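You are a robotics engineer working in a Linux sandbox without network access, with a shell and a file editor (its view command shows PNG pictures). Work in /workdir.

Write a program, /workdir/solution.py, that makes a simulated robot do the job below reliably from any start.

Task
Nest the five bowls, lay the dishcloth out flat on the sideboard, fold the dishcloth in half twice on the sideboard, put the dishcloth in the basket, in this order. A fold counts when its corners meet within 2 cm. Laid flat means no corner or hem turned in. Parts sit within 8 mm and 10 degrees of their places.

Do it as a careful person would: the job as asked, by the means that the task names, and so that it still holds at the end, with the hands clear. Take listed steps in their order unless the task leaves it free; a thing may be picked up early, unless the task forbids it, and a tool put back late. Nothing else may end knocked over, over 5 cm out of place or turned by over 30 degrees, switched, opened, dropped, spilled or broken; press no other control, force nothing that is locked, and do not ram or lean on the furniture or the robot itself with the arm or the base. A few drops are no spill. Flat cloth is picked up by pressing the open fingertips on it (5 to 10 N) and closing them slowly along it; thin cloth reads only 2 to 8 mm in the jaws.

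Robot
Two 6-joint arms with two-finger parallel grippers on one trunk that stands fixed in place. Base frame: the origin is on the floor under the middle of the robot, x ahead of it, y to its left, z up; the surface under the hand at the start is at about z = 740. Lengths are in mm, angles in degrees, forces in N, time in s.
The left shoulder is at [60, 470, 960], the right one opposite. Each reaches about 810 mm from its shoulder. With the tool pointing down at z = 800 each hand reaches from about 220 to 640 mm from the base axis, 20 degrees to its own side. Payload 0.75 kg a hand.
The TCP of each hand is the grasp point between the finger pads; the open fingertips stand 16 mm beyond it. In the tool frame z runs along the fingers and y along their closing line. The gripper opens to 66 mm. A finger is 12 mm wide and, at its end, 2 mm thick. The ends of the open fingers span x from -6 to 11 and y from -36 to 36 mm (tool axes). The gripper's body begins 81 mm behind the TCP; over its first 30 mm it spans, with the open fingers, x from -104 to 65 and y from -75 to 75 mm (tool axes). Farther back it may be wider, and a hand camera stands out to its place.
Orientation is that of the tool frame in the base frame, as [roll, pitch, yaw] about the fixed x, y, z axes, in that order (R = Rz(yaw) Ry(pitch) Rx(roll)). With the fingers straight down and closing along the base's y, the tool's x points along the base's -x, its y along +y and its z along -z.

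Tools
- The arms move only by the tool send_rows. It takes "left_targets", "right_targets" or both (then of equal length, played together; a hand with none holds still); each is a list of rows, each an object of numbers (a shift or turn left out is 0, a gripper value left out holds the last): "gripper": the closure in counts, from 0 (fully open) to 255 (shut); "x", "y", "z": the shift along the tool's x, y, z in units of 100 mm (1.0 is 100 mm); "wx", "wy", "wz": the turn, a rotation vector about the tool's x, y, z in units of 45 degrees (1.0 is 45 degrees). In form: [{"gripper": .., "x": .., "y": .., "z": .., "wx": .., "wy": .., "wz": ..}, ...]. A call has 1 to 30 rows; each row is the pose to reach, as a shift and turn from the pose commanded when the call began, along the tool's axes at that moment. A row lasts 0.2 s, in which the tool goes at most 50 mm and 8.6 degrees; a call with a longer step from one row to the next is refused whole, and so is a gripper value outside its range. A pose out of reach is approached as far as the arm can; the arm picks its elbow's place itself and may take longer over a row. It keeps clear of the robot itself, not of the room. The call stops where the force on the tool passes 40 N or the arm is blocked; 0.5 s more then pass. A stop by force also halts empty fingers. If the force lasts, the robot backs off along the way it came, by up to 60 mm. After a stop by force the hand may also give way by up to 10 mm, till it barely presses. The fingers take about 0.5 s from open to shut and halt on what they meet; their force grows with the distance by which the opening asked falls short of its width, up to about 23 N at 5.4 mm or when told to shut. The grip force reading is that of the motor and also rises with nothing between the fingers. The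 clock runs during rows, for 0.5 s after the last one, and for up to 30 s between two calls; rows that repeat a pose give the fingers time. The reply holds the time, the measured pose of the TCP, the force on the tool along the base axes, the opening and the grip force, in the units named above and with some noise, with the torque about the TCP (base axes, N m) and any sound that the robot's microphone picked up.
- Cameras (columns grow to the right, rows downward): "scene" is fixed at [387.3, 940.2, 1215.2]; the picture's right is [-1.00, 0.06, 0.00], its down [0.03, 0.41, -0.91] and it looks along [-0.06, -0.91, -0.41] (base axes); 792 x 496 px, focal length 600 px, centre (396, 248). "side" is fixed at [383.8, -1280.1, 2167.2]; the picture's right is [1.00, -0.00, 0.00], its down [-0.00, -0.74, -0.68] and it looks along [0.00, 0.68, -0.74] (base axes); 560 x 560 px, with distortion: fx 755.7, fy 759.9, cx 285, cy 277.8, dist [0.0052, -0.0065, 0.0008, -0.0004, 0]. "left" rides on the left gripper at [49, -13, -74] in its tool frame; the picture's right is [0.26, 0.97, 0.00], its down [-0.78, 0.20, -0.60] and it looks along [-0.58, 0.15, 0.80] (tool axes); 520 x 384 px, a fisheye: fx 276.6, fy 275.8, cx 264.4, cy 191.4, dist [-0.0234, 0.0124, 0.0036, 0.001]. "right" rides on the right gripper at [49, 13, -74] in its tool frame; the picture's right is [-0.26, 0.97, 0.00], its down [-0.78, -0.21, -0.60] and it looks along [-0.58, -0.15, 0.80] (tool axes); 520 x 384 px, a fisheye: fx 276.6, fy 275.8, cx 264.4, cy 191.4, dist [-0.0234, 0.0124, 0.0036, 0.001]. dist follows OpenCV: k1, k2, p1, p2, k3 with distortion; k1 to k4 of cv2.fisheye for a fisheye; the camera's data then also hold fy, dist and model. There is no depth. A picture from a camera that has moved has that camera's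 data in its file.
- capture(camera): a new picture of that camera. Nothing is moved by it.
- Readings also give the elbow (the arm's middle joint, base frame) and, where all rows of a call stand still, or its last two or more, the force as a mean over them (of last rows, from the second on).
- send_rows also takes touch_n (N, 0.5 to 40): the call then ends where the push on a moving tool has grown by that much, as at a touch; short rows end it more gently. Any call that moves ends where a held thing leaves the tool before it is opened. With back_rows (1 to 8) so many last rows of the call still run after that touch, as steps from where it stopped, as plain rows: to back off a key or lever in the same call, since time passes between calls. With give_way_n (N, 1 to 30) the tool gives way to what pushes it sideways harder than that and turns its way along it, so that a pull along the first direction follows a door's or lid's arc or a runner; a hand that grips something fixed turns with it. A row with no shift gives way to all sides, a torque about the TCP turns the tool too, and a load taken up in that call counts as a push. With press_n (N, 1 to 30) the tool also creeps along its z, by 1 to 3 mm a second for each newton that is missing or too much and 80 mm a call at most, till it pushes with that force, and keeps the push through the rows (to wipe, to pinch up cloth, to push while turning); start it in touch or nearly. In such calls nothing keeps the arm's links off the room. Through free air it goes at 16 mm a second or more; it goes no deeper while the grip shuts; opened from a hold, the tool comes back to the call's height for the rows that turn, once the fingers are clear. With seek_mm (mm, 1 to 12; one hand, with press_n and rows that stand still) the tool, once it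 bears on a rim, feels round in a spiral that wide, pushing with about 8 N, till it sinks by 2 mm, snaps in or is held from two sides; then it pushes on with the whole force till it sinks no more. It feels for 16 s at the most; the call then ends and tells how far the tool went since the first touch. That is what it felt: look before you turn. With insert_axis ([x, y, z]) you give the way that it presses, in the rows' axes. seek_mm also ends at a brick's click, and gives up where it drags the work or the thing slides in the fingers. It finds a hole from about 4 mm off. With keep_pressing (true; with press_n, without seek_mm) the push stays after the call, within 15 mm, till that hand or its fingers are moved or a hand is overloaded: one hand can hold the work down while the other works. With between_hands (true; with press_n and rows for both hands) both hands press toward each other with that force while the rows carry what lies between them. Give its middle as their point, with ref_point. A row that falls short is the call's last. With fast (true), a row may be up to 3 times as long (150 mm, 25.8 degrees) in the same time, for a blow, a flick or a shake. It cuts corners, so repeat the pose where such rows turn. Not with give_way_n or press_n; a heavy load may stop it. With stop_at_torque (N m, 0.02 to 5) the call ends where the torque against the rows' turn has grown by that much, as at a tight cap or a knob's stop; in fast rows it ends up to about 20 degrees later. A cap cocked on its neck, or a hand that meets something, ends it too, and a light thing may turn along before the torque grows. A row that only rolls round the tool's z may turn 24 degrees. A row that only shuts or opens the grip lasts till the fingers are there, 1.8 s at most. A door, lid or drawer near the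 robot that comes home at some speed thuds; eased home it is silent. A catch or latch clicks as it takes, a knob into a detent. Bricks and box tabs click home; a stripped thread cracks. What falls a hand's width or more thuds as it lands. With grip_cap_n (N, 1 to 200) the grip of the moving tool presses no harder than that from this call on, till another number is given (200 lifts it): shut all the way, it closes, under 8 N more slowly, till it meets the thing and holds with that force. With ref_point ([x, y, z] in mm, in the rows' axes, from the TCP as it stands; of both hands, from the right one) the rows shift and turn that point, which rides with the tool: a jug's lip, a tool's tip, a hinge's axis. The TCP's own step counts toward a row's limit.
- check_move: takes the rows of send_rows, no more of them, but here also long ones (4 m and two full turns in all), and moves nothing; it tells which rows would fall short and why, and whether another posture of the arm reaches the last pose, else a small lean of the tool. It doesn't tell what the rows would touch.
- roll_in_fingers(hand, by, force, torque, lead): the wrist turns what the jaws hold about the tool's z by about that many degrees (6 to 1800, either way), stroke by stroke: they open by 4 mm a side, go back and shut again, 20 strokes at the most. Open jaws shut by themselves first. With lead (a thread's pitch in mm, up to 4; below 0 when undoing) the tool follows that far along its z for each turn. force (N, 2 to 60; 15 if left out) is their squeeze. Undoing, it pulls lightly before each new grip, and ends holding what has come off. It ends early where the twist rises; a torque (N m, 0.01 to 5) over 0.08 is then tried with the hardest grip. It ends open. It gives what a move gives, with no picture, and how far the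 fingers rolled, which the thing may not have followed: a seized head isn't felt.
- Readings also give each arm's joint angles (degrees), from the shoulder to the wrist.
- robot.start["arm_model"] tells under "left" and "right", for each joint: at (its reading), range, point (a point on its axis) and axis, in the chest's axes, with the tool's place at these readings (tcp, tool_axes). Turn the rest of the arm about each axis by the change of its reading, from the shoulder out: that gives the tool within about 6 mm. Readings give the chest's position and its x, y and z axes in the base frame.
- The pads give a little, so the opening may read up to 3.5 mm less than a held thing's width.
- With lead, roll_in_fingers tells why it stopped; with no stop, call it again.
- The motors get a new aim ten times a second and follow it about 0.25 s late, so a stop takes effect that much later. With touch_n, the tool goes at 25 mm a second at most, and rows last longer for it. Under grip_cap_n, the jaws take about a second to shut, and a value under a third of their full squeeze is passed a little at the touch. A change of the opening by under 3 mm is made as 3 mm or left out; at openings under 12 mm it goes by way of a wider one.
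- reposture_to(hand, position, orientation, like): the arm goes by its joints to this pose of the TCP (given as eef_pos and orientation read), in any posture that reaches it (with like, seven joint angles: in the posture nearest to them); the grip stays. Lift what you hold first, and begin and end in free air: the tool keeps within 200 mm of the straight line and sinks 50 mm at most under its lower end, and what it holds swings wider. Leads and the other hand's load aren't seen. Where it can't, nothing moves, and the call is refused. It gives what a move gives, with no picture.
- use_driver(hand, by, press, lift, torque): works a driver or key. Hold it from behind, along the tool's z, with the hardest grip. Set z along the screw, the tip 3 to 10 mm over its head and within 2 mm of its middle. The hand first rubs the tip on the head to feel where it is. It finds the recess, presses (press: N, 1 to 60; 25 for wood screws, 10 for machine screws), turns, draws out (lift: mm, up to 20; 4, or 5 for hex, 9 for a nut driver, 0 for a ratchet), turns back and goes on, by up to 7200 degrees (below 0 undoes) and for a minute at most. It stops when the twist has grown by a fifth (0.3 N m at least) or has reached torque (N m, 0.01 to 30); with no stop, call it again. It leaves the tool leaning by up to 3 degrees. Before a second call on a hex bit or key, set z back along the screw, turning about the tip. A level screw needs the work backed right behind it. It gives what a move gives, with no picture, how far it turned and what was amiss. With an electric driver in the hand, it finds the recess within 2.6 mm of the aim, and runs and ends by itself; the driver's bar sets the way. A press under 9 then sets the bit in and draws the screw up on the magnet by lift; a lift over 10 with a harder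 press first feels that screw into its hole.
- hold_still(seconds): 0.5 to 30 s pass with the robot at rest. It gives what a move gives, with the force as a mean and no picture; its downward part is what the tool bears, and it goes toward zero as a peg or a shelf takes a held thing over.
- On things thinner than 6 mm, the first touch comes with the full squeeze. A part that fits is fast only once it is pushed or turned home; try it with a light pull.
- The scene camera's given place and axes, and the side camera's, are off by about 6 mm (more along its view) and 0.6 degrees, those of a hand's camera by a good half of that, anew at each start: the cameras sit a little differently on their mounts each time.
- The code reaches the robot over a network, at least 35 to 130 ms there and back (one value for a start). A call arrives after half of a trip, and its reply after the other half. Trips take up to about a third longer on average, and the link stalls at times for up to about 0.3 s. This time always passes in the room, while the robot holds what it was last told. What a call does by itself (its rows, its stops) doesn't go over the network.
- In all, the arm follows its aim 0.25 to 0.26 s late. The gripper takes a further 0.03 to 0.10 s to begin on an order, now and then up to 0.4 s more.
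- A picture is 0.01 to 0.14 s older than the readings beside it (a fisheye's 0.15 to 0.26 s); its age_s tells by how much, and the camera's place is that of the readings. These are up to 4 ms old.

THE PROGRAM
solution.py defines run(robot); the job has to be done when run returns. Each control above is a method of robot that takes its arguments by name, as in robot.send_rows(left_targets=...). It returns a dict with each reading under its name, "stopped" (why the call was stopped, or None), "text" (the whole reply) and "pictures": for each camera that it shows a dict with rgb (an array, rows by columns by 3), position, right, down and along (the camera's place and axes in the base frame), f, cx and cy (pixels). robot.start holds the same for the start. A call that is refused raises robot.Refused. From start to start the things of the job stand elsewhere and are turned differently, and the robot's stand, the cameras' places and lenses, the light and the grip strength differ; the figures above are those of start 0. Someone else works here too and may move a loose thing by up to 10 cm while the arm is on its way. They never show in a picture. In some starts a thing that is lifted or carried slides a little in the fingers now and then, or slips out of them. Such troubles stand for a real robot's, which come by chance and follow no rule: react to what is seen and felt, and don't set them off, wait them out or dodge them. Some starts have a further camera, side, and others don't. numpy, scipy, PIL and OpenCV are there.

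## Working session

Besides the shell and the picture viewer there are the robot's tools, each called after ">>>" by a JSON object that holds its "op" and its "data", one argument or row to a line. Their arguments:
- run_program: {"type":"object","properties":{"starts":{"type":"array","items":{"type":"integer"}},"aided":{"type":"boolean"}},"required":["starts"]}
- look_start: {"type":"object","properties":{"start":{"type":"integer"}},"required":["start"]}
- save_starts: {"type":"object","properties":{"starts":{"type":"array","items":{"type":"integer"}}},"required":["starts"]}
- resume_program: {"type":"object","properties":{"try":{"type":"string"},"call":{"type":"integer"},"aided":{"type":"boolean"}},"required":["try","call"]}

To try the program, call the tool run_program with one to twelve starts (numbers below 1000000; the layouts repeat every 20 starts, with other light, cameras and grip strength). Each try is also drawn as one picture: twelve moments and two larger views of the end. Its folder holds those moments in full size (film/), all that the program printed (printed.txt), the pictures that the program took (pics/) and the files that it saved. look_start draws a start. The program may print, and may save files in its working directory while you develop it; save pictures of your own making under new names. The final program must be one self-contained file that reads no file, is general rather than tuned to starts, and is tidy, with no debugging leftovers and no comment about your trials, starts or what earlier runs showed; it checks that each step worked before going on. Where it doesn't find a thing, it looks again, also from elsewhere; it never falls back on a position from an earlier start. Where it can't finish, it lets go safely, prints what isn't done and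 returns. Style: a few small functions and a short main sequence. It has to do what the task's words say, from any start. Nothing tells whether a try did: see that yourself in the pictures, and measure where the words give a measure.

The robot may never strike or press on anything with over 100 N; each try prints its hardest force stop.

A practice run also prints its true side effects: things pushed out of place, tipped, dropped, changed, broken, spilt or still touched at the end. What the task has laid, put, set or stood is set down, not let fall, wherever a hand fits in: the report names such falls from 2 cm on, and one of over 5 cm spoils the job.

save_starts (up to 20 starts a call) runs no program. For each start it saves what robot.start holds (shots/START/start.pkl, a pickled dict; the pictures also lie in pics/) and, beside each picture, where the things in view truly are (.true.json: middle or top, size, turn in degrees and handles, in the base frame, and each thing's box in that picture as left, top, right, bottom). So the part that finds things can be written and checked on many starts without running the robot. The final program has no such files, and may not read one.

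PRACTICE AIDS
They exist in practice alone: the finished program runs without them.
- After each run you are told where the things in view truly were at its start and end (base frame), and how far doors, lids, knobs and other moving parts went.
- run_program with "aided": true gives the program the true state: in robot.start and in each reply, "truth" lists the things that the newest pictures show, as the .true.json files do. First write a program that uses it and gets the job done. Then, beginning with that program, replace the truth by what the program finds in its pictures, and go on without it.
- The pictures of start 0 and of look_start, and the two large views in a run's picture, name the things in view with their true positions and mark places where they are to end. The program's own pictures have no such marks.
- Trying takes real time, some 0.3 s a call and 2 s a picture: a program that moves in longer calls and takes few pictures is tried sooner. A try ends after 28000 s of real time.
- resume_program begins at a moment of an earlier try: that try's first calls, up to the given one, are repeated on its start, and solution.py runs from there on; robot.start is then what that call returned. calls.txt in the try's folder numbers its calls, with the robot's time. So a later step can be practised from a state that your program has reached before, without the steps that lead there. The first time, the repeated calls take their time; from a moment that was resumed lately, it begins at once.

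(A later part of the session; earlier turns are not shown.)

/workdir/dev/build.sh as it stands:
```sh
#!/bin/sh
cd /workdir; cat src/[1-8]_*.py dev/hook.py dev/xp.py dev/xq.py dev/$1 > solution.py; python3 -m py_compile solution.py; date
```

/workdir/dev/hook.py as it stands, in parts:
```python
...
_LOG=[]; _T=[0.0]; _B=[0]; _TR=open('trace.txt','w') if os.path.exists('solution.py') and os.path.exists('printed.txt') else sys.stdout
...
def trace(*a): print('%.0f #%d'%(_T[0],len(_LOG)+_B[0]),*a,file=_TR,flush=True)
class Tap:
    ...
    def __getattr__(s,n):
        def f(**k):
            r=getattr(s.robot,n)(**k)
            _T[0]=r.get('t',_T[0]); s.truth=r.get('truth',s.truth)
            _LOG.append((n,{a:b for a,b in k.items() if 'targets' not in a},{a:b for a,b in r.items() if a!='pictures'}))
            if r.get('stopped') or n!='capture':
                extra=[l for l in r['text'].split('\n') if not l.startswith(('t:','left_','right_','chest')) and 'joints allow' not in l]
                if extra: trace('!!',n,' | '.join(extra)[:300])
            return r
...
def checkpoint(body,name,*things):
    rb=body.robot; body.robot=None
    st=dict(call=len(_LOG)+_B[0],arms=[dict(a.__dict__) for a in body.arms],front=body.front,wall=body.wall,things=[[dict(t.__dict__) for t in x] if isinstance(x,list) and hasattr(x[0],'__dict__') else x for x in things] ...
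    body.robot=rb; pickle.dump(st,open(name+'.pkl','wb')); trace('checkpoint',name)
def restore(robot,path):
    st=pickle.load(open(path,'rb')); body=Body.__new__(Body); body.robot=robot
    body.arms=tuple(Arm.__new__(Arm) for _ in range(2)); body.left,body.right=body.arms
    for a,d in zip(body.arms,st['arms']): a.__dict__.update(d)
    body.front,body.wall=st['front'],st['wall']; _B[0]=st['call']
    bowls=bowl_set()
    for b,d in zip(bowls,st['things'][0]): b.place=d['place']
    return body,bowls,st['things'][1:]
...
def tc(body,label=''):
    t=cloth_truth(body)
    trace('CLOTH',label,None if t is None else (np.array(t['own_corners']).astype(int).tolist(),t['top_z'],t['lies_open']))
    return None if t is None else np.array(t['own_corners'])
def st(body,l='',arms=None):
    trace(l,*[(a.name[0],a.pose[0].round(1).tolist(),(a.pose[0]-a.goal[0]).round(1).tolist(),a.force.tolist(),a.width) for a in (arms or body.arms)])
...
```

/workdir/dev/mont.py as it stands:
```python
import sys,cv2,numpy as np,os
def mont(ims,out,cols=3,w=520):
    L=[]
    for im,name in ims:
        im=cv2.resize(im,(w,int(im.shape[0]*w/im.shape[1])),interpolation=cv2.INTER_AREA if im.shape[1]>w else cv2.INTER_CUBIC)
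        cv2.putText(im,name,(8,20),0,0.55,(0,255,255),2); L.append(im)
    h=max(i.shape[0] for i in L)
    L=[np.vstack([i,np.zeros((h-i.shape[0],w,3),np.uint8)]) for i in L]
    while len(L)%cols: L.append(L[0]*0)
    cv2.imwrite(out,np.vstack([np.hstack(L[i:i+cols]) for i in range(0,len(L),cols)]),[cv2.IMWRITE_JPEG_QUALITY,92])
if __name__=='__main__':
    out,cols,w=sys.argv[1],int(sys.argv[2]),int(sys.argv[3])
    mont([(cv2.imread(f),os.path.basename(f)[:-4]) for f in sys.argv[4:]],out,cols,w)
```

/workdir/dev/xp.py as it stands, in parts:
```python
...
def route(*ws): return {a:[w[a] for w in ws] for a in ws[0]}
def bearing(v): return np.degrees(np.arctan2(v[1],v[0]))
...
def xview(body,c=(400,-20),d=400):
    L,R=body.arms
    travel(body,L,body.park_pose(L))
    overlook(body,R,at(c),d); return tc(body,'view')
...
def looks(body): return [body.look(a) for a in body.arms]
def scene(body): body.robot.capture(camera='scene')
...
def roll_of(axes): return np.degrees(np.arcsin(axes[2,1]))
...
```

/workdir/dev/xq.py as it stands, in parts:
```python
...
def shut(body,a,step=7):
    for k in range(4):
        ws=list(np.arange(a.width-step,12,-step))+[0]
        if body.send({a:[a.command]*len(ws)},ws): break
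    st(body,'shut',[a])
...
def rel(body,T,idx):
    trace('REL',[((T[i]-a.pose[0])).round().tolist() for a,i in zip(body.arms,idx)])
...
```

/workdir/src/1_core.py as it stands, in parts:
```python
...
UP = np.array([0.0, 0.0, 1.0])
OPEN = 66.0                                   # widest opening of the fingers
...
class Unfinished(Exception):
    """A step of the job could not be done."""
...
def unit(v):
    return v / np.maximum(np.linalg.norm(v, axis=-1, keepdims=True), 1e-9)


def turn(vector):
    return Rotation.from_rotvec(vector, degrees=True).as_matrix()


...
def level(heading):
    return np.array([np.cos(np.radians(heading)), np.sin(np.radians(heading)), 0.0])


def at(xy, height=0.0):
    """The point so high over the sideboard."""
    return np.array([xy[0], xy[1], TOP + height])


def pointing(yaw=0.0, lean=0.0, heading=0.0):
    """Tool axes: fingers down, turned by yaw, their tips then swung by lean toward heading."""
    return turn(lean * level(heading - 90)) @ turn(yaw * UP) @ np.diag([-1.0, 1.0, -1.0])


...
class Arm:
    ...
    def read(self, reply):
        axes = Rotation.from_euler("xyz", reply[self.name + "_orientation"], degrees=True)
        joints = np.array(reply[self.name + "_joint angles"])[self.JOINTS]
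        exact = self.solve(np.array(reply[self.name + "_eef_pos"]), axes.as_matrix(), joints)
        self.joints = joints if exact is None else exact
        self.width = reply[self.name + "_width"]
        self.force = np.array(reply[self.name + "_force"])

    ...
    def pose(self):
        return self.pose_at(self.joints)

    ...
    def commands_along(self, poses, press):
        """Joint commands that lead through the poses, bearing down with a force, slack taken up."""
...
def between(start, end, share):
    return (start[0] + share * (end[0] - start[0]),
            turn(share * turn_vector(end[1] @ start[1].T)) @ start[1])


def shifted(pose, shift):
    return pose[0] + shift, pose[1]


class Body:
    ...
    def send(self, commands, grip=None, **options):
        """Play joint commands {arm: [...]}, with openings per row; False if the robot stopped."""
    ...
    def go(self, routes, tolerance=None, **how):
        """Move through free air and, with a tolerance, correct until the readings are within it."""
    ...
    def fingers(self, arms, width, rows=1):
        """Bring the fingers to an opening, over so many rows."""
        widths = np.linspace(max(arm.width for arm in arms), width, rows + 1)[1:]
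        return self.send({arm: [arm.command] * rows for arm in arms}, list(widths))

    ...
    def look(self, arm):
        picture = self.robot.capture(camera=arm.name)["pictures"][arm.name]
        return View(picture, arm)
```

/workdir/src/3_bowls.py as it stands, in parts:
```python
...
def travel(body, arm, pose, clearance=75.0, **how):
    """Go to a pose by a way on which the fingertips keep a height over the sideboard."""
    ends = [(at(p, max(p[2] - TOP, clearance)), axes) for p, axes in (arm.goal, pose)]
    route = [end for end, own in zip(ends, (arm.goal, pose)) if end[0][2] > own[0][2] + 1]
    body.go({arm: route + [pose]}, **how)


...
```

View /workdir/v/a.jpg

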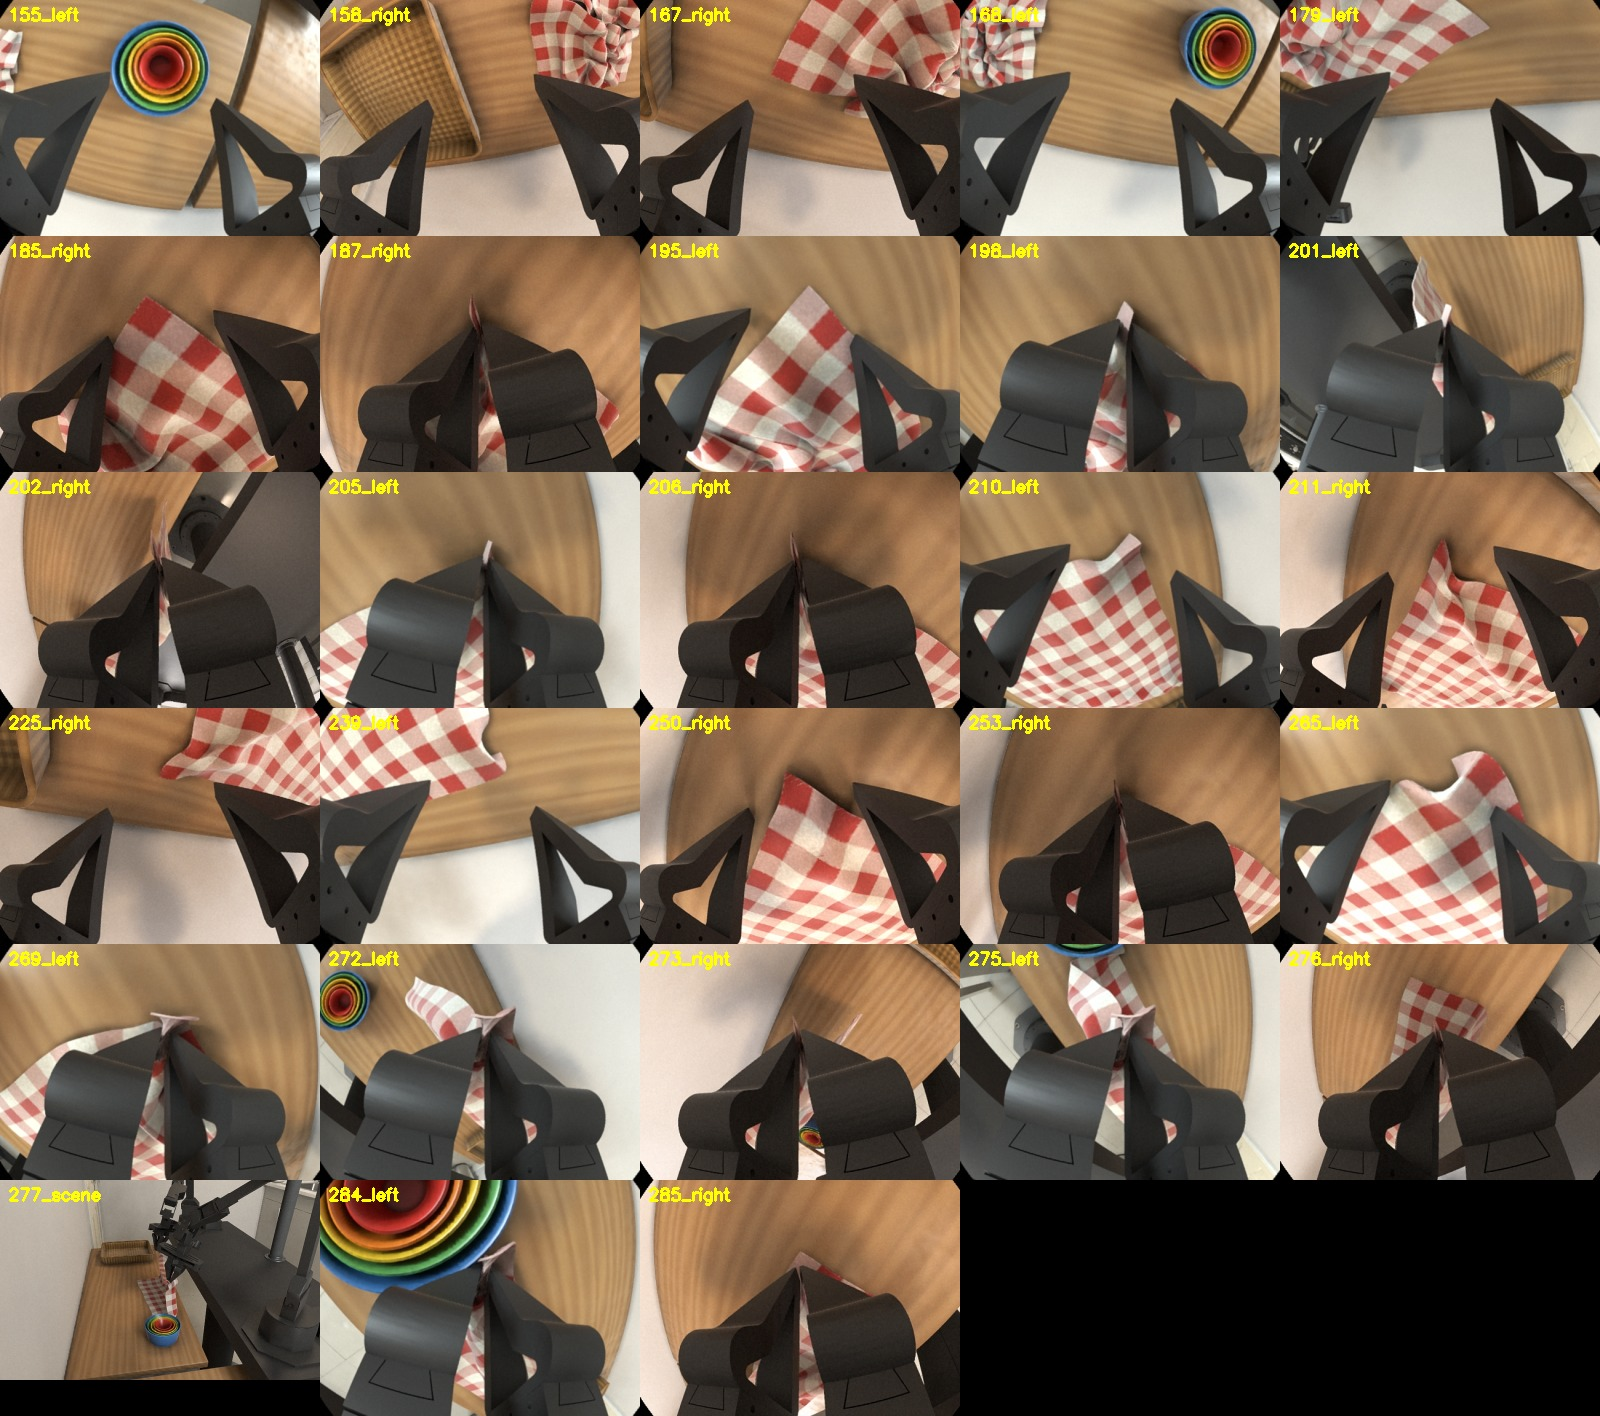

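```bash
cd /workdir
grep checkpoint runs/030_start18/trace.txt
python3 - <<'E'
s=open('dev/hook.py').read()
s=s.replace("and 'joints allow' not in l]","and 'joints allow' not in l and not l.startswith('stops so far')]")
open('dev/hook.py','w').write(s)
E
cat >> dev/xq.py <<'E'
def tent(body,a,tip,along,u=40,v=12,width=41,lean=8,force=8,film=False):
    """tip: corner; along: heading of the side hem toward the tip"""
    yaw=along-90*a.side
    P=at(tip,2)-level(along)*u+level(yaw)*v+UP*5.5*abs(np.sin(np.radians(lean))),pointing(yaw,lean,yaw)
    travel(body,a,shifted(P,50*UP),clearance=50,width=width)
    stand2(body,a,P,force)
    if film: body.look(a)
    shut(body,a)
    if film: body.look(a)
    return P
def stand2(body,a,P,force):
    body.go({a:[shifted(P,12*UP)]},speed=80,tolerance=1.2)
    body.go({a:[shifted(P,4*UP)]},speed=40,rest=0)
    goal=shifted(P,2.5*UP)
    for k in range(4):
        body.go({a:[goal]},press=force,rest=1)
        e=roll_of(a.pose[1])-roll_of(P[1]); M=np.array(_LOG[-1][2][a.name+'_moment'])@a.pose[1]
        if abs(e)<0.3: break
        goal=goal[0],turn(-e*unit(np.cross(goal[1][:,1],UP)))@goal[1]
    trace('stand',a.name[0],k,(a.pose[0]-P[0]).round(1),a.force,'roll',e.round(2),'M',M.round(2))
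def untent(body,P,width=43,force=6,film=False):
    arms=list(P)
    body.go({a:[shifted(P[a],2.5*UP)] for a in arms},press=force,speed=30); st(body,'down'); tc(body,'down')
    if film: looks(body)
    for k in range(3):
        ws=list(np.arange(max(max(a.width for a in arms)+4,12),width,6))+[width,width]
        if body.send({a:[a.command]*len(ws) for a in arms},ws): break
    st(body,'opened'); tc(body,'opened')
    if film: looks(body)
    body.go({a:[shifted(P[a],60*UP)] for a in arms},speed=60,rest=2); body.fingers(arms,OPEN); looks(body)
    return tc(body,'released')
def flat3(body,Y=10):
    L,R=arms=body.arms
    for a,i in ((R,2),(L,3)):
        body.look(a); T=tc(body); P=tent(body,a,T[i],0,lean=15,film=True); tc(body,'shut')
        body.go({a:[shifted(P,30*UP)]},speed=50)
    def both(x,h,w=166,lean=8): return {a:(at((x,Y+a.side*w),h),pointing(-90*a.side,lean,-90*a.side)) for a in arms}
    body.go(route(both(430,260,145),both(280,250)),speed=110,rest=6); T=tc(body,'hang'); rel(body,T,(3,2)); looks(body); scene(body)
    body.go(route(both(275,215),both(390,120),both(485,30),both(515,12)),speed=80,tolerance=2); st(body,'laid'); T=tc(body,'laid'); rel(body,T,(3,2))
    return untent(body,both(515,3),film=True)
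def fold1c(body,Y=50,w=166):
    L,R=arms=body.arms
    for a,i,j in ((R,2,1),(L,3,0)):
        T=tc(body); P=tent(body,a,T[i],bearing(T[i]-T[j]),film=True); tc(body,'shut')
        body.go({a:[shifted(P,25*UP)]},speed=50)
    F=[Y,0]
    def both(x,h,lean=8):
        spin=turn(F[1]*UP)
        return {a:(at((460,F[0]),h)+spin@np.array([x-460,a.side*w,0]),pointing(F[1]-90*a.side,lean,F[1]-90*a.side)) for a in arms}
    body.go(route(both(500,245,15)),speed=110,rest=8); T=tc(body,'hang'); rel(body,T,(3,2))
    body.go(route(both(495,205,15),both(430,170),both(305,85),both(325,85)),speed=70); T=tc(body,'apex'); looks(body); scene(body)
    def aim(T):
        m=(T[0]+T[1])/2; F[1]=bearing(T[0]-T[1])-90; F[0]=m[1]-(m[0]-460)*np.tan(np.radians(F[1])); return m[0]-40
    x=aim(T); body.go(route(both(x-70,75),both(x-35,50),both(x-8,25)),speed=60,tolerance=1.5); T=tc(body,'low'); looks(body)
    x=aim(T); body.go(route(both(x,12)),speed=40,tolerance=1.5); st(body,'laid'); T=tc(body,'laid'); rel(body,T,(3,2))
    return untent(body,both(x,5),film=True)
E
cat > dev/m16.py <<'E'
def main(robot):
    global BOWLS
    body,BOWLS,_=restore(robot,'/workdir/runs/030_start18/drawn.pkl')
    flat3(body)
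    checkpoint(body,'flat',BOWLS)
    fold1c(body)
    xview(body,(420,50),400)
    checkpoint(body,'fold1',BOWLS)
E
sh dev/build.sh m16.py
```

```text
215 #149 checkpoint drawn
302 #203 checkpoint flat
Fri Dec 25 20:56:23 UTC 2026
```

>>> {"op": "resume_program", "data": {
  "try": "030_start18",
  "call": 149,
  "aided": true
}}

```text
start 18: the program ran to its end; ended at 282 s after 53 calls; force stops 1, the hardest at 40 N; side effects: none; picture: runs/031_start18/film.png
truly, at the start (base frame, mm): blue prep bowl middle [361.0, 168.0, 765.0], turned -100.0 degrees; green prep bowl middle [542.0, 362.0, 763.0], turned -95.0 degrees; yellow prep bowl middle [396.0, 384.0, 761.0], turned -90.0 degrees; orange prep bowl middle [585.0, 124.0, 759.0], turned -90.0 degrees; red prep bowl middle [557.0, 233.0, 757.0], turned -62.0 degrees; dishcloth middle [417.0, -27.0, 753.0], its own corners [[337.0, 77.0, 741.0], [332.0, -116.0, 741.0], [520.0, -131.0, 751.0], [513.0, 61.0, 741.0]], 40% lying open; sideboard top [448.0, -30.0, 740.0], turned 90.0 degrees; cloth basket top [440.0, -355.0, 744.0], turned -90.0 degrees; basket middle [440.0, -355.0, 762.0], turned -90.0 degrees
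truly, at the end (base frame, mm): blue prep bowl middle [361.0, 317.0, 765.0], turned -99.0 degrees; green prep bowl middle [361.0, 319.0, 767.0], turned -89.0 degrees; yellow prep bowl middle [359.0, 320.0, 769.0], turned -88.0 degrees; orange prep bowl middle [357.0, 318.0, 771.0], turned -164.0 degrees; red prep bowl middle [358.0, 317.0, 773.0], turned -56.0 degrees; dishcloth middle [375.0, -106.0, 750.0], its own corners [[304.0, 80.0, 742.0], [327.0, -242.0, 741.0], [489.0, -194.0, 741.0], [483.0, -123.0, 741.0]], 52% lying open; sideboard top [448.0, -30.0, 740.0], turned 90.0 degrees; cloth basket top [440.0, -355.0, 744.0], turned -90.0 degrees; basket middle [440.0, -355.0, 762.0], turned -90.0 degrees

    ~~~~~~^^^^^^
  File "solution.py", line 1111, in fold1c
    body.go({a:[shifted(P,25*UP)]},speed=50)
    ~~~~~~~^^^^^^^^^^^^^^^^^^^^^^^^^^^^^^^^^
  File "solution.py", line 243, in go
    raise Unfinished("an arm met something on its way")
<run_path>.Unfinished: an arm met something on its way
```

```bash
cd /workdir && cut -c1-170 runs/031_start18/trace.txt; python3 dev/mont.py v/a.jpg 5 320 $(ls runs/031_start18/pics/*.png | tail -30)
```

```text
0 #150 CLOTH  ([[309, 82, 741], [331, -116, 741], [510, -145, 741], [495, 148, 741]], 788.0, 0.55)
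226 #158 stand r 0 [2.1 0.5 1.9] [ 0.3 -0.3 13.1] roll -0.28 M [-0.02  0.16 -0.01]
228 #160 shut ('r', [473.2, -133.1, 745.4], [3.2, -0.1, -0.6], [1.7, -0.3, 15.7], 1.9)
228 #161 CLOTH shut ([[309, 82, 741], [331, -116, 741], [485, -148, 741], [495, 148, 741]], 789.0, 0.55)
230 #163 CLOTH  ([[309, 82, 741], [331, -116, 741], [481, -155, 759], [495, 148, 741]], 789.0, 0.55)
239 #170 stand l 0 [-0.4 -0.5  1. ] [-3.5  2.4 12.2] roll -0.02 M [-0.29  0.1   0.06]
241 #172 shut ('l', [456.0, 136.0, 744.2], [1.0, -0.0, -1.8], [-1.3, 1.8, 15.6], 0.0)
241 #173 CLOTH shut ([[305, 82, 741], [331, -116, 741], [482, -155, 762], [478, 149, 741]], 789.0, 0.55)
248 #175 CLOTH hang ([[309, 88, 742], [308, -197, 789], [266, -174, 985], [460, -131, 741]], 1001.0, 0.43)
248 #175 REL [[179.0, -307.0, -254.0], [-15.0, -16.0, -6.0]]
254 #179 laid ('l', [516.4, 175.1, 752.7], [1.4, -0.9, 0.7], [-9.8, 4.9, 1.8], 0.0) ('r', [515.3, -156.6, 751.9], [0.3, -0.6, -0.1], [-9.7, -5.1, 2.4], 1.9)
254 #179 CLOTH laid ([[305, 80, 742], [303, -218, 741], [513, -181, 741], [483, -123, 741]], 785.0, 0.49)
254 #179 REL [[-33.0, -298.0, -12.0], [-2.0, -24.0, -11.0]]
256 #180 down ('l', [514.3, 176.5, 742.0], [-0.7, 0.5, -3.6], [-6.4, 2.4, 10.4], 0.0) ('r', [514.9, -157.3, 745.7], [-0.1, -1.3, 0.2], [-5.6, -3.7, 13.1], 1.9)
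256 #180 CLOTH down ([[305, 80, 742], [303, -218, 741], [510, -183, 741], [483, -123, 741]], 785.0, 0.49)
257 #183 !! send_rows stopped in row 1 (left hand): the force on the tool passed its limit at 40 N (the readings are from after the stop); the commanded pose is now the m
259 #184 opened ('l', [512.1, 175.2, 742.9], [-0.0, -1.2, 0.3], [0.7, -0.5, 0.2], 43.4) ('r', [516.0, -157.3, 745.0], [0.2, -0.1, 0.3], [1.8, 0.7, 0.7], 43.3)
259 #184 CLOTH opened ([[305, 81, 742], [301, -220, 741], [491, -183, 741], [483, -123, 741]], 787.0, 0.5)
263 #190 CLOTH released ([[305, 80, 742], [300, -220, 741], [498, -186, 741], [483, -123, 741]], 786.0, 0.5)
263 #190 checkpoint flat
263 #190 CLOTH  ([[305, 80, 742], [300, -220, 741], [498, -186, 741], [483, -123, 741]], 786.0, 0.5)
272 #198 stand r 0 [-0.1 -0.4  0.5] [-2.8 -3.8 11.1] roll 0.14 M [-0.01  0.12  0.08]
280 #200 shut ('r', [458.3, -180.4, 743.0], [1.8, 0.6, -2.2], [-2.0, -3.2, 10.7], 0.1)
280 #201 CLOTH shut ([[304, 80, 742], [329, -241, 741], [474, -195, 741], [483, -123, 741]], 783.0, 0.51)
282 #202 !! send_rows stopped in row 4 (right hand): the held thing left the tool; the commanded pose is now the measured one
282 #202 Traceback (most recent call last):
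  File "solution.py", line 808, in run
    try: main(Tap(robot))
         ~~~~^^^^^^^^^^^^
  File "solution.py", line 1128, in main
    fold1c(body)
    ~~~~~~^^^^^^
  File "solution.py", line 1111, in fold1c
    body.go({a:[shifted(P,25*UP)]},speed=50)
    ~~~~~~~^^^^^^^^^^^^^^^^^^^^^^^^^^^^^^^^^
  File "solution.py", line 243, in go
    raise Unfinished("an arm met something on its way")
<run_path>.Unfinished: an arm met something on its way
```

View /workdir/v/a.jpg

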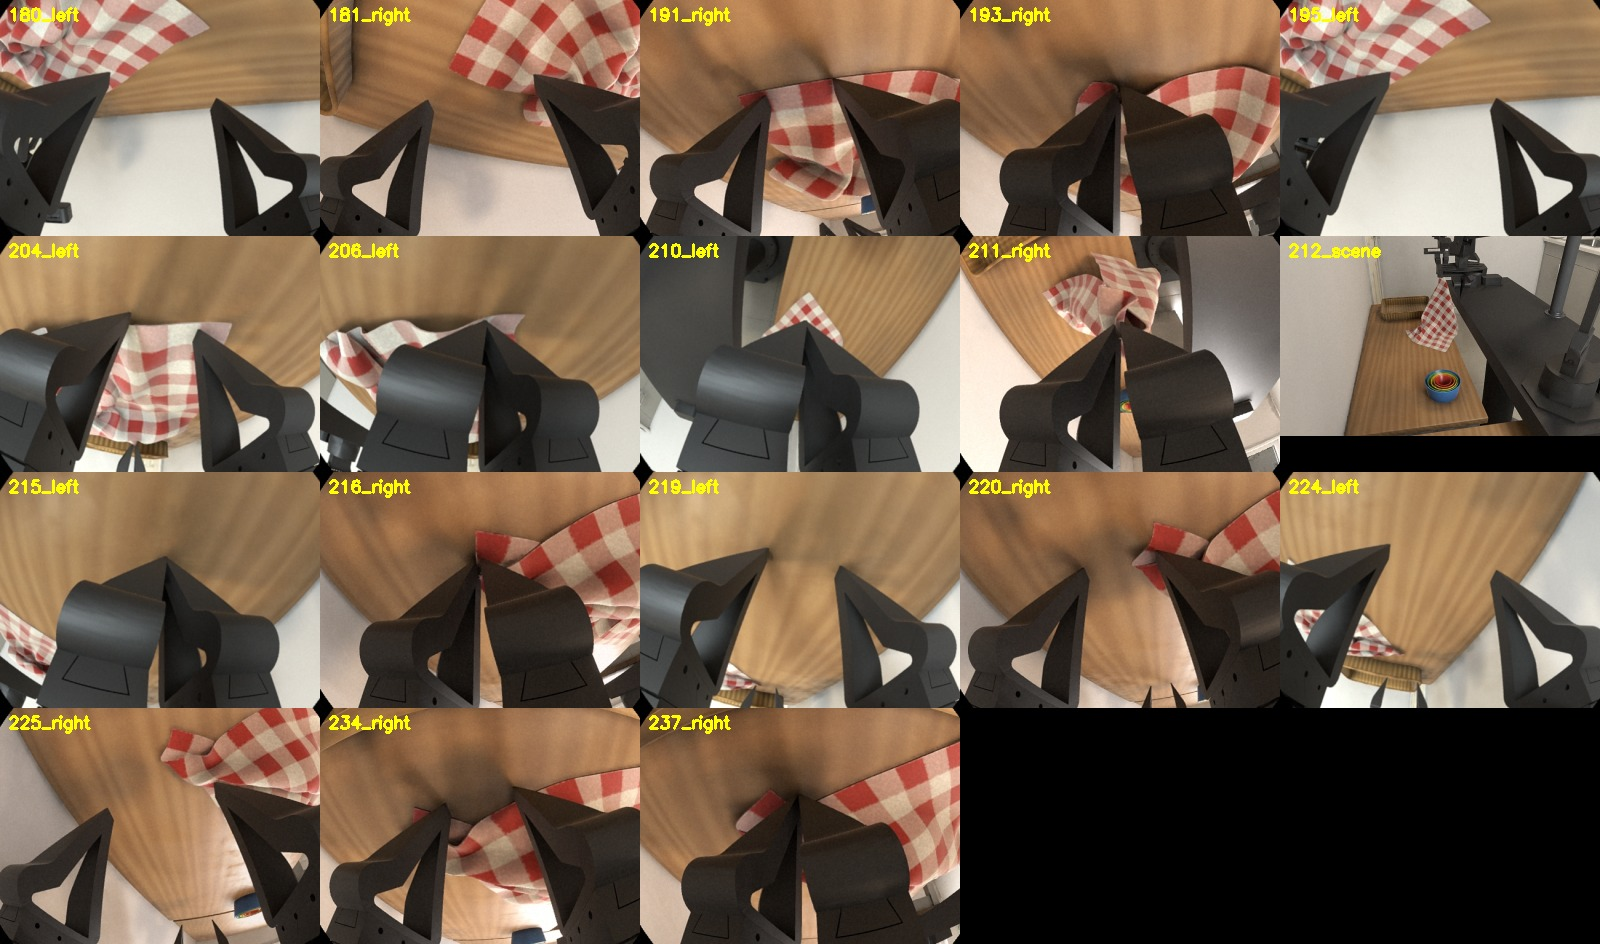

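```bash
cd /workdir && python3 - <<'E'
s=open('dev/xq.py').read()
s=s.replace("def tent(body,a,tip,along,u=40,v=12,","def tent(body,a,tip,along,u=40,v=19,")
s=s.replace("""    if film: body.look(a)
    return P
def stand2""","""    if film: body.look(a)
    if a.width<0.8: raise Unfinished('missed')
    return P
def stand2""")
s=s.replace("tent(body,a,T[i],0,lean=15,film=True)","tent(body,a,T[i],6 if a is L else 0,lean=12,film=True)")
s=s.replace("def both(x,h,w=166,lean=8)","def both(x,h,w=160,lean=8)").replace("def fold1c(body,Y=50,w=166)","def fold1c(body,Y=50,w=160)").replace("both(430,260,145)","both(430,260,140)")
open('dev/xq.py','w').write(s)
E
sh dev/build.sh m16.py
```

```text
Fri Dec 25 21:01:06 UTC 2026
```

>>> {"op": "resume_program", "data": {
  "try": "030_start18",
  "call": 149,
  "aided": true
}}

```text
start 18: the program ran to its end; ended at 338 s after 88 calls; force stops 0; side effects: none; picture: runs/032_start18/film.png
truly, at the start (base frame, mm): blue prep bowl middle [361.0, 168.0, 765.0], turned -100.0 degrees; green prep bowl middle [542.0, 362.0, 763.0], turned -95.0 degrees; yellow prep bowl middle [396.0, 384.0, 761.0], turned -90.0 degrees; orange prep bowl middle [585.0, 124.0, 759.0], turned -90.0 degrees; red prep bowl middle [557.0, 233.0, 757.0], turned -62.0 degrees; dishcloth middle [417.0, -27.0, 753.0], its own corners [[337.0, 77.0, 741.0], [332.0, -116.0, 741.0], [520.0, -131.0, 751.0], [513.0, 61.0, 741.0]], 40% lying open; sideboard top [448.0, -30.0, 740.0], turned 90.0 degrees; cloth basket top [440.0, -355.0, 744.0], turned -90.0 degrees; basket middle [440.0, -355.0, 762.0], turned -90.0 degrees
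truly, at the end (base frame, mm): blue prep bowl middle [361.0, 317.0, 765.0], turned -99.0 degrees; green prep bowl middle [361.0, 319.0, 767.0], turned -89.0 degrees; yellow prep bowl middle [359.0, 320.0, 769.0], turned -88.0 degrees; orange prep bowl middle [357.0, 318.0, 771.0], turned -164.0 degrees; red prep bowl middle [358.0, 317.0, 773.0], turned -56.0 degrees; dishcloth middle [407.0, 51.0, 744.0], its own corners [[488.0, 220.0, 741.0], [437.0, -130.0, 741.0], [426.0, -123.0, 743.0], [452.0, 209.0, 742.0]], 46% lying open; sideboard top [448.0, -30.0, 740.0], turned 90.0 degrees; cloth basket top [440.0, -355.0, 744.0], turned -90.0 degrees
```

```bash
cd /workdir && cut -c1-170 runs/032_start18/trace.txt; python3 dev/mont.py v/a.jpg 6 280 $(ls runs/032_start18/pics/*.png | tail -n +2| tail -36)
```

```text
0 #150 CLOTH  ([[309, 82, 741], [331, -116, 741], [510, -145, 741], [495, 148, 741]], 788.0, 0.55)
222 #155 stand r 0 [-1.3  0.2  1.8] [-4.5 -4.9 16.2] roll -0.15 M [0.05 0.09 0.05]
226 #157 shut ('r', [468.4, -124.4, 745.1], [-1.6, 1.6, -0.6], [-2.0, -2.2, 15.2], 1.9)
226 #158 CLOTH shut ([[309, 82, 741], [331, -117, 741], [475, -149, 751], [495, 148, 741]], 789.0, 0.56)
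227 #160 CLOTH  ([[309, 82, 741], [331, -117, 741], [477, -152, 757], [495, 148, 741]], 789.0, 0.55)
237 #168 stand l 0 [1.1 1.1 0.9] [ 1.4  0.6 12.9] roll 0.13 M [ 0.02  0.17 -0.02]
245 #170 shut ('l', [458.3, 125.9, 744.1], [1.1, 1.0, -1.6], [2.1, 0.2, 12.7], 2.6)
245 #171 CLOTH shut ([[298, 85, 741], [331, -117, 741], [479, -150, 764], [483, 132, 741]], 788.0, 0.58)
252 #173 CLOTH hang ([[265, 195, 774], [271, -157, 773], [287, -165, 1002], [299, 174, 972]], 1011.0, 0.2)
252 #173 REL [[18.0, 4.0, -23.0], [9.0, -16.0, 11.0]]
260 #179 laid ('l', [515.2, 169.1, 752.8], [0.2, -0.9, 0.8], [-5.3, 1.3, 2.2], 2.6) ('r', [515.3, -148.4, 752.6], [0.3, 1.6, 0.6], [-6.8, -2.3, 1.8], 1.9)
260 #179 CLOTH laid ([[301, 208, 742], [289, -153, 741], [523, -165, 761], [540, 171, 741]], 768.0, 0.91)
260 #179 REL [[25.0, 2.0, -12.0], [8.0, -17.0, 8.0]]
261 #180 down ('l', [516.3, 169.7, 744.5], [1.3, -0.3, -1.0], [-6.5, 4.0, 11.0], 2.6) ('r', [514.3, -149.3, 745.3], [-0.7, 0.7, -0.2], [-9.0, -3.4, 12.6], 1.8)
261 #180 CLOTH down ([[301, 208, 742], [289, -153, 741], [521, -166, 753], [542, 173, 741]], 758.0, 0.9)
265 #183 opened ('l', [516.2, 168.8, 745.0], [1.2, -1.2, -0.5], [1.9, -0.5, -0.5], 41.5) ('r', [514.6, -149.2, 744.8], [-0.4, 0.8, -0.7], [-5.9, 0.0, 13.6], 41.5)
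265 #183 CLOTH opened ([[300, 207, 743], [288, -153, 741], [554, -164, 741], [561, 176, 741]], 755.0, 0.96)
268 #189 CLOTH released ([[300, 207, 743], [287, -153, 741], [554, -166, 741], [561, 179, 741]], 754.0, 0.97)
268 #189 checkpoint flat
268 #189 CLOTH  ([[300, 207, 743], [287, -153, 741], [554, -166, 741], [561, 179, 741]], 754.0, 0.97)
276 #196 stand r 0 [0.  1.  2.2] [-7.  -4.9 10.1] roll 0.18 M [-0.09  0.12  0.04]
284 #198 shut ('r', [516.0, -142.3, 744.7], [1.0, 2.8, -0.6], [-5.1, -4.2, 11.0], 3.7)
284 #199 CLOTH shut ([[299, 197, 742], [304, -163, 741], [526, -168, 741], [572, 174, 741]], 759.0, 0.96)
285 #200 CLOTH  ([[298, 195, 742], [311, -166, 741], [529, -168, 761], [572, 174, 741]], 778.0, 0.94)
290 #205 stand l 0 [ 0.5 -0.7  0.9] [ 5.  -2.1 15.3] roll -0.05 M [ 0.05  0.17 -0.03]
298 #207 shut ('l', [530.8, 157.6, 743.7], [0.1, -0.5, -1.6], [-2.1, 1.3, 13.5], 2.9)
298 #208 CLOTH shut ([[313, 199, 742], [311, -162, 741], [530, -166, 767], [551, 178, 741]], 782.0, 0.9)
304 #210 CLOTH hang ([[503, 227, 752], [495, -129, 771], [513, -123, 975], [510, 228, 965]], 1000.0, 0.1)
304 #210 REL [[10.0, 20.0, -20.0], [14.0, -16.0, -9.0]]
310 #211 CLOTH apex ([[495, 226, 741], [473, -129, 741], [339, -120, 828], [335, 233, 807]], 842.0, 0.62)
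318 #219 CLOTH low ([[499, 228, 741], [468, -127, 741], [439, -123, 757], [458, 231, 746]], 779.0, 0.46)
321 #224 laid ('l', [457.6, 213.6, 751.8], [0.1, 0.2, -0.2], [5.6, -8.3, -3.0], 2.8) ('r', [429.1, -104.7, 752.5], [-0.5, 0.7, 0.6], [2.4, 4.6, 3.9], 2.5)
321 #224 CLOTH laid ([[499, 221, 741], [458, -122, 741], [439, -115, 742], [460, 224, 742]], 766.0, 0.45)
321 #224 REL [[2.0, 10.0, -10.0], [10.0, -10.0, -11.0]]
322 #225 down ('l', [454.7, 214.3, 745.6], [-2.7, 0.9, -1.9], [0.7, -5.0, 11.4], 2.9) ('r', [426.5, -104.7, 746.0], [-3.1, 0.7, -1.5], [1.1, 3.8, 16.2], 2.5)
322 #225 CLOTH down ([[496, 214, 743], [453, -122, 741], [437, -114, 741], [460, 221, 741]], 760.0, 0.45)
326 #228 opened ('l', [454.4, 212.2, 746.1], [-3.0, -1.2, -1.4], [-1.5, -0.5, -0.6], 41.5) ('r', [430.3, -109.0, 745.8], [0.7, -3.6, -1.7], [2.5, 1.5, 16.4], 43.7)
326 #228 CLOTH opened ([[487, 220, 741], [437, -129, 741], [422, -118, 741], [451, 212, 742]], 760.0, 0.45)
330 #234 CLOTH released ([[488, 220, 741], [437, -130, 741], [426, -123, 743], [452, 209, 742]], 765.0, 0.46)
338 #237 CLOTH view ([[488, 220, 741], [437, -130, 741], [426, -123, 743], [452, 209, 742]], 765.0, 0.46)
338 #237 checkpoint fold1
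```

View /workdir/v/a.jpg

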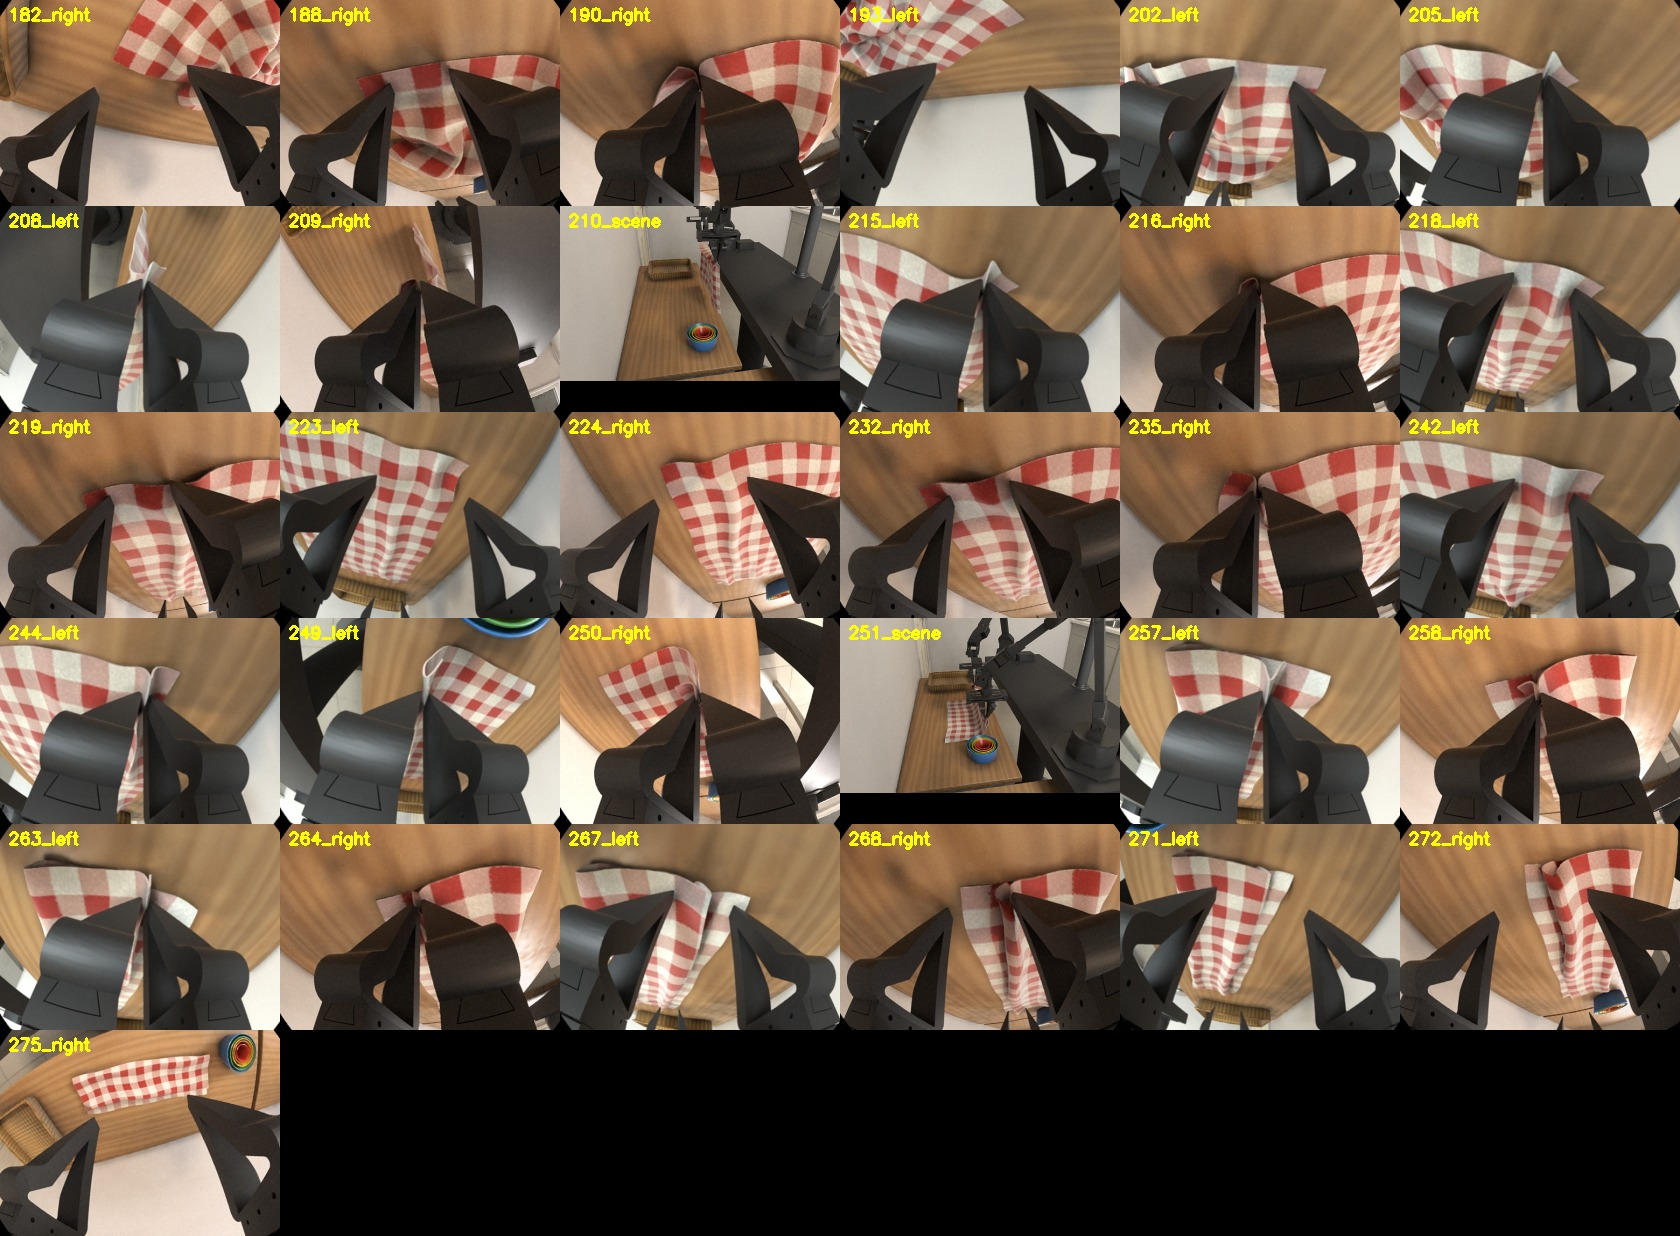

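```bash
cd /workdir
cat >> dev/xq.py <<'E'
def spread(body,goal,width,force=6):
    """open the fingers on the cloth while the hands go to goal"""
    arms=list(goal); n=9
    plans={a:a.commands_along([between(a.goal,goal[a],min(1,(k+1)/n)) for k in range(n+1)],force) for a in arms}
    for a in arms: a.aim,a.lead=plans[a][1:]
    ws=list(np.linspace(9,width,n))+[width]
    ok=body.send({a:plans[a][0] for a in arms},ws); st(body,'spread %s'%ok,arms)
def pitched(pose,heading,angle): return pose[0],turn(angle*level(heading-90))@pose[1]
def flat4(body,Y=10):
    L,R=arms=body.arms
    for a,i in ((R,2),(L,3)):
        body.look(a); T=tc(body); P=tent(body,a,T[i],6 if a is L else 0,lean=12); tc(body,'shut')
        body.go({a:[shifted(P,30*UP)]},speed=50)
    def both(x,h,w=161,lean=8,roll=0): return {a:pitched((at((x,Y+a.side*w),h),pointing(-90*a.side,lean,-90*a.side)),0,roll) for a in arms}
    body.go(route(both(430,260,140),both(275,250)),speed=110,rest=6); T=tc(body,'hang'); rel(body,T,(3,2))
    body.go(route(both(265,215),both(380,120,roll=15),both(470,35,roll=30),both(494,20,roll=30),both(490,7,roll=30),both(490,7)),speed=80); T=tc(body,'laid'); rel(body,T,(3,2))
    body.go(route(both(490,5)),press=6,speed=30); tc(body,'down')
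    spread(body,both(516,5),54); tc(body,'opened')
    body.go(route(both(516,60)),speed=60,rest=2); body.fingers(arms,OPEN); looks(body)
    return tc(body,'released')
def fold1d(body,Y=50,w=161):
    L,R=arms=body.arms
    for a,i,j in ((R,2,1),(L,3,0)):
        body.look(a); T=tc(body); P=tent(body,a,T[i],bearing(T[i]-T[j]),u=39,width=38,film=True); tc(body,'shut')
        body.go({a:[shifted(P,25*UP)]},speed=50)
    F=[Y,0]
    def both(x,h,lean=8,roll=0):
        spin=turn(F[1]*UP)
        return {a:pitched((at((460,F[0]),h)+spin@np.array([x-460,a.side*w,0]),pointing(F[1]-90*a.side,lean,F[1]-90*a.side)),F[1],roll) for a in arms}
    body.go(route(both(505,250,15)),speed=110,rest=8); T=tc(body,'hang'); rel(body,T,(3,2))
    body.go(route(both(500,210,15),both(435,175),both(310,88),both(325,88)),speed=70); T=tc(body,'apex'); looks(body)
    def aim(T):
        m=(T[0]+T[1])/2; F[1]=bearing(T[0]-T[1])-90; F[0]=m[1]-(m[0]-460)*np.tan(np.radians(F[1])); return m[0]-60
    x=aim(T); body.go(route(both(x-55,75,roll=15),both(x-20,50,roll=30),both(x+4,24,roll=30)),speed=60,tolerance=1.5); T=tc(body,'low'); rel(body,T,(3,2))
    body.go(route(both(x,9,roll=30),both(x,9)),speed=40); T=tc(body,'laid'); rel(body,T,(3,2))
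    body.go(route(both(x,7)),press=6,speed=30); st(body,'down'); T=tc(body,'down'); looks(body)
    goal={}
    for a,i,j in ((L,3,0),(R,2,1)):
        d=T[j]-T[i]; d[2]=0; goal[a]=shifted(a.goal,d-level(F[1])*20)
    spread(body,goal,42); tc(body,'opened'); looks(body)
    body.go({a:[shifted(goal[a],55*UP)] for a in arms},speed=60,rest=2); body.fingers(arms,OPEN); looks(body)
    return tc(body,'released')
E
sed -i 's/flat3/flat4/; s/fold1c/fold1d/' dev/m16.py; sh dev/build.sh m16.py
```

```text
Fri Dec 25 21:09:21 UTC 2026
```

>>> {"op": "resume_program", "data": {
  "try": "030_start18",
  "call": 149,
  "aided": true
}}

```text
start 18: the program ran to its end; ended at 240 s after 19 calls; force stops 0; side effects: dish cloth is still touched; picture: runs/033_start18/film.png
truly, at the start (base frame, mm): blue prep bowl middle [361.0, 168.0, 765.0], turned -100.0 degrees; green prep bowl middle [542.0, 362.0, 763.0], turned -95.0 degrees; yellow prep bowl middle [396.0, 384.0, 761.0], turned -90.0 degrees; orange prep bowl middle [585.0, 124.0, 759.0], turned -90.0 degrees; red prep bowl middle [557.0, 233.0, 757.0], turned -62.0 degrees; dishcloth middle [417.0, -27.0, 753.0], its own corners [[337.0, 77.0, 741.0], [332.0, -116.0, 741.0], [520.0, -131.0, 751.0], [513.0, 61.0, 741.0]], 40% lying open; sideboard top [448.0, -30.0, 740.0], turned 90.0 degrees; cloth basket top [440.0, -355.0, 744.0], turned -90.0 degrees; basket middle [440.0, -355.0, 762.0], turned -90.0 degrees
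truly, at the end (base frame, mm): blue prep bowl middle [361.0, 317.0, 765.0], turned -99.0 degrees; green prep bowl middle [361.0, 319.0, 767.0], turned -89.0 degrees; yellow prep bowl middle [359.0, 320.0, 769.0], turned -88.0 degrees; orange prep bowl middle [357.0, 318.0, 771.0], turned -164.0 degrees; red prep bowl middle [358.0, 317.0, 773.0], turned -56.0 degrees; dishcloth middle [414.0, -10.0, 753.0], its own corners [[305.0, 82.0, 741.0], [331.0, -117.0, 741.0], [477.0, -150.0, 761.0], [491.0, 138.0, 741.0]], 56% lying open; sideboard top [448.0, -30.0, 740.0], turned 90.0 degrees; cloth basket top [440.0, -355.0, 744.0], turned -90.0 degrees; basket middle [440.0, -355.0, 762.0], turned -90.0 degrees
(body,a,T[i],6 if a is L else 0,lean=12); tc(body,'shut')
                                ~~~~^^^^^^^^^^^^^^^^^^^^^^^^^^^^^^^^^^^^^^^^
  File "solution.py", line 1076, in tent
    if a.width<0.8: raise Unfinished('missed')
                    ^^^^^^^^^^^^^^^^^^^^^^^^^^
<run_path>.Unfinished: missed
```

```bash
cd /workdir && cut -c1-170 runs/033_start18/trace.txt | grep -v -e 'stand' -e 'CLOTH  '; python3 dev/mont.py v/a.jpg 5 320 $(ls runs/033_start18/pics/*.png | tail -n +4| tail -20)
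```

```text
226 #156 shut ('r', [468.2, -124.6, 745.1], [-1.8, 1.4, -0.6], [-1.1, -0.9, 15.1], 1.9)
226 #156 CLOTH shut ([[309, 82, 741], [331, -117, 741], [475, -149, 751], [495, 148, 741]], 789.0, 0.56)
240 #168 shut ('l', [456.8, 124.5, 744.0], [-0.4, -0.4, -1.7], [1.5, 0.5, 18.5], 0.0)
240 #168 Traceback (most recent call last):
  File "solution.py", line 808, in run
    try: main(Tap(robot))
         ~~~~^^^^^^^^^^^^
  File "solution.py", line 1169, in main
    flat4(body)
    ~~~~~^^^^^^
  File "solution.py", line 1135, in flat4
    body.look(a); T=tc(body); P=tent(body,a,T[i],6 if a is L else 0,lean=12); tc(body,'shut')
                                ~~~~^^^^^^^^^^^^^^^^^^^^^^^^^^^^^^^^^^^^^^^^
  File "solution.py", line 1076, in tent
    if a.width<0.8: raise Unfinished('missed')
                    ^^^^^^^^^^^^^^^^^^^^^^^^^^
<run_path>.Unfinished: missed
Traceback (most recent call last):
  File "/workdir/dev/mont.py", line 13, in <module>
    mont([(cv2.imread(f),os.path.basename(f)[:-4]) for f in sys.argv[4:]],out,cols,w)
    ~~~~^^^^^^^^^^^^^^^^^^^^^^^^^^^^^^^^^^^^^^^^^^^^^^^^^^^^^^^^^^^^^^^^^^^^^^^^^^^^^
  File "/workdir/dev/mont.py", line 7, in mont
    h=max(i.shape[0] for i in L)
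ValueError: max() iterable argument is empty
```

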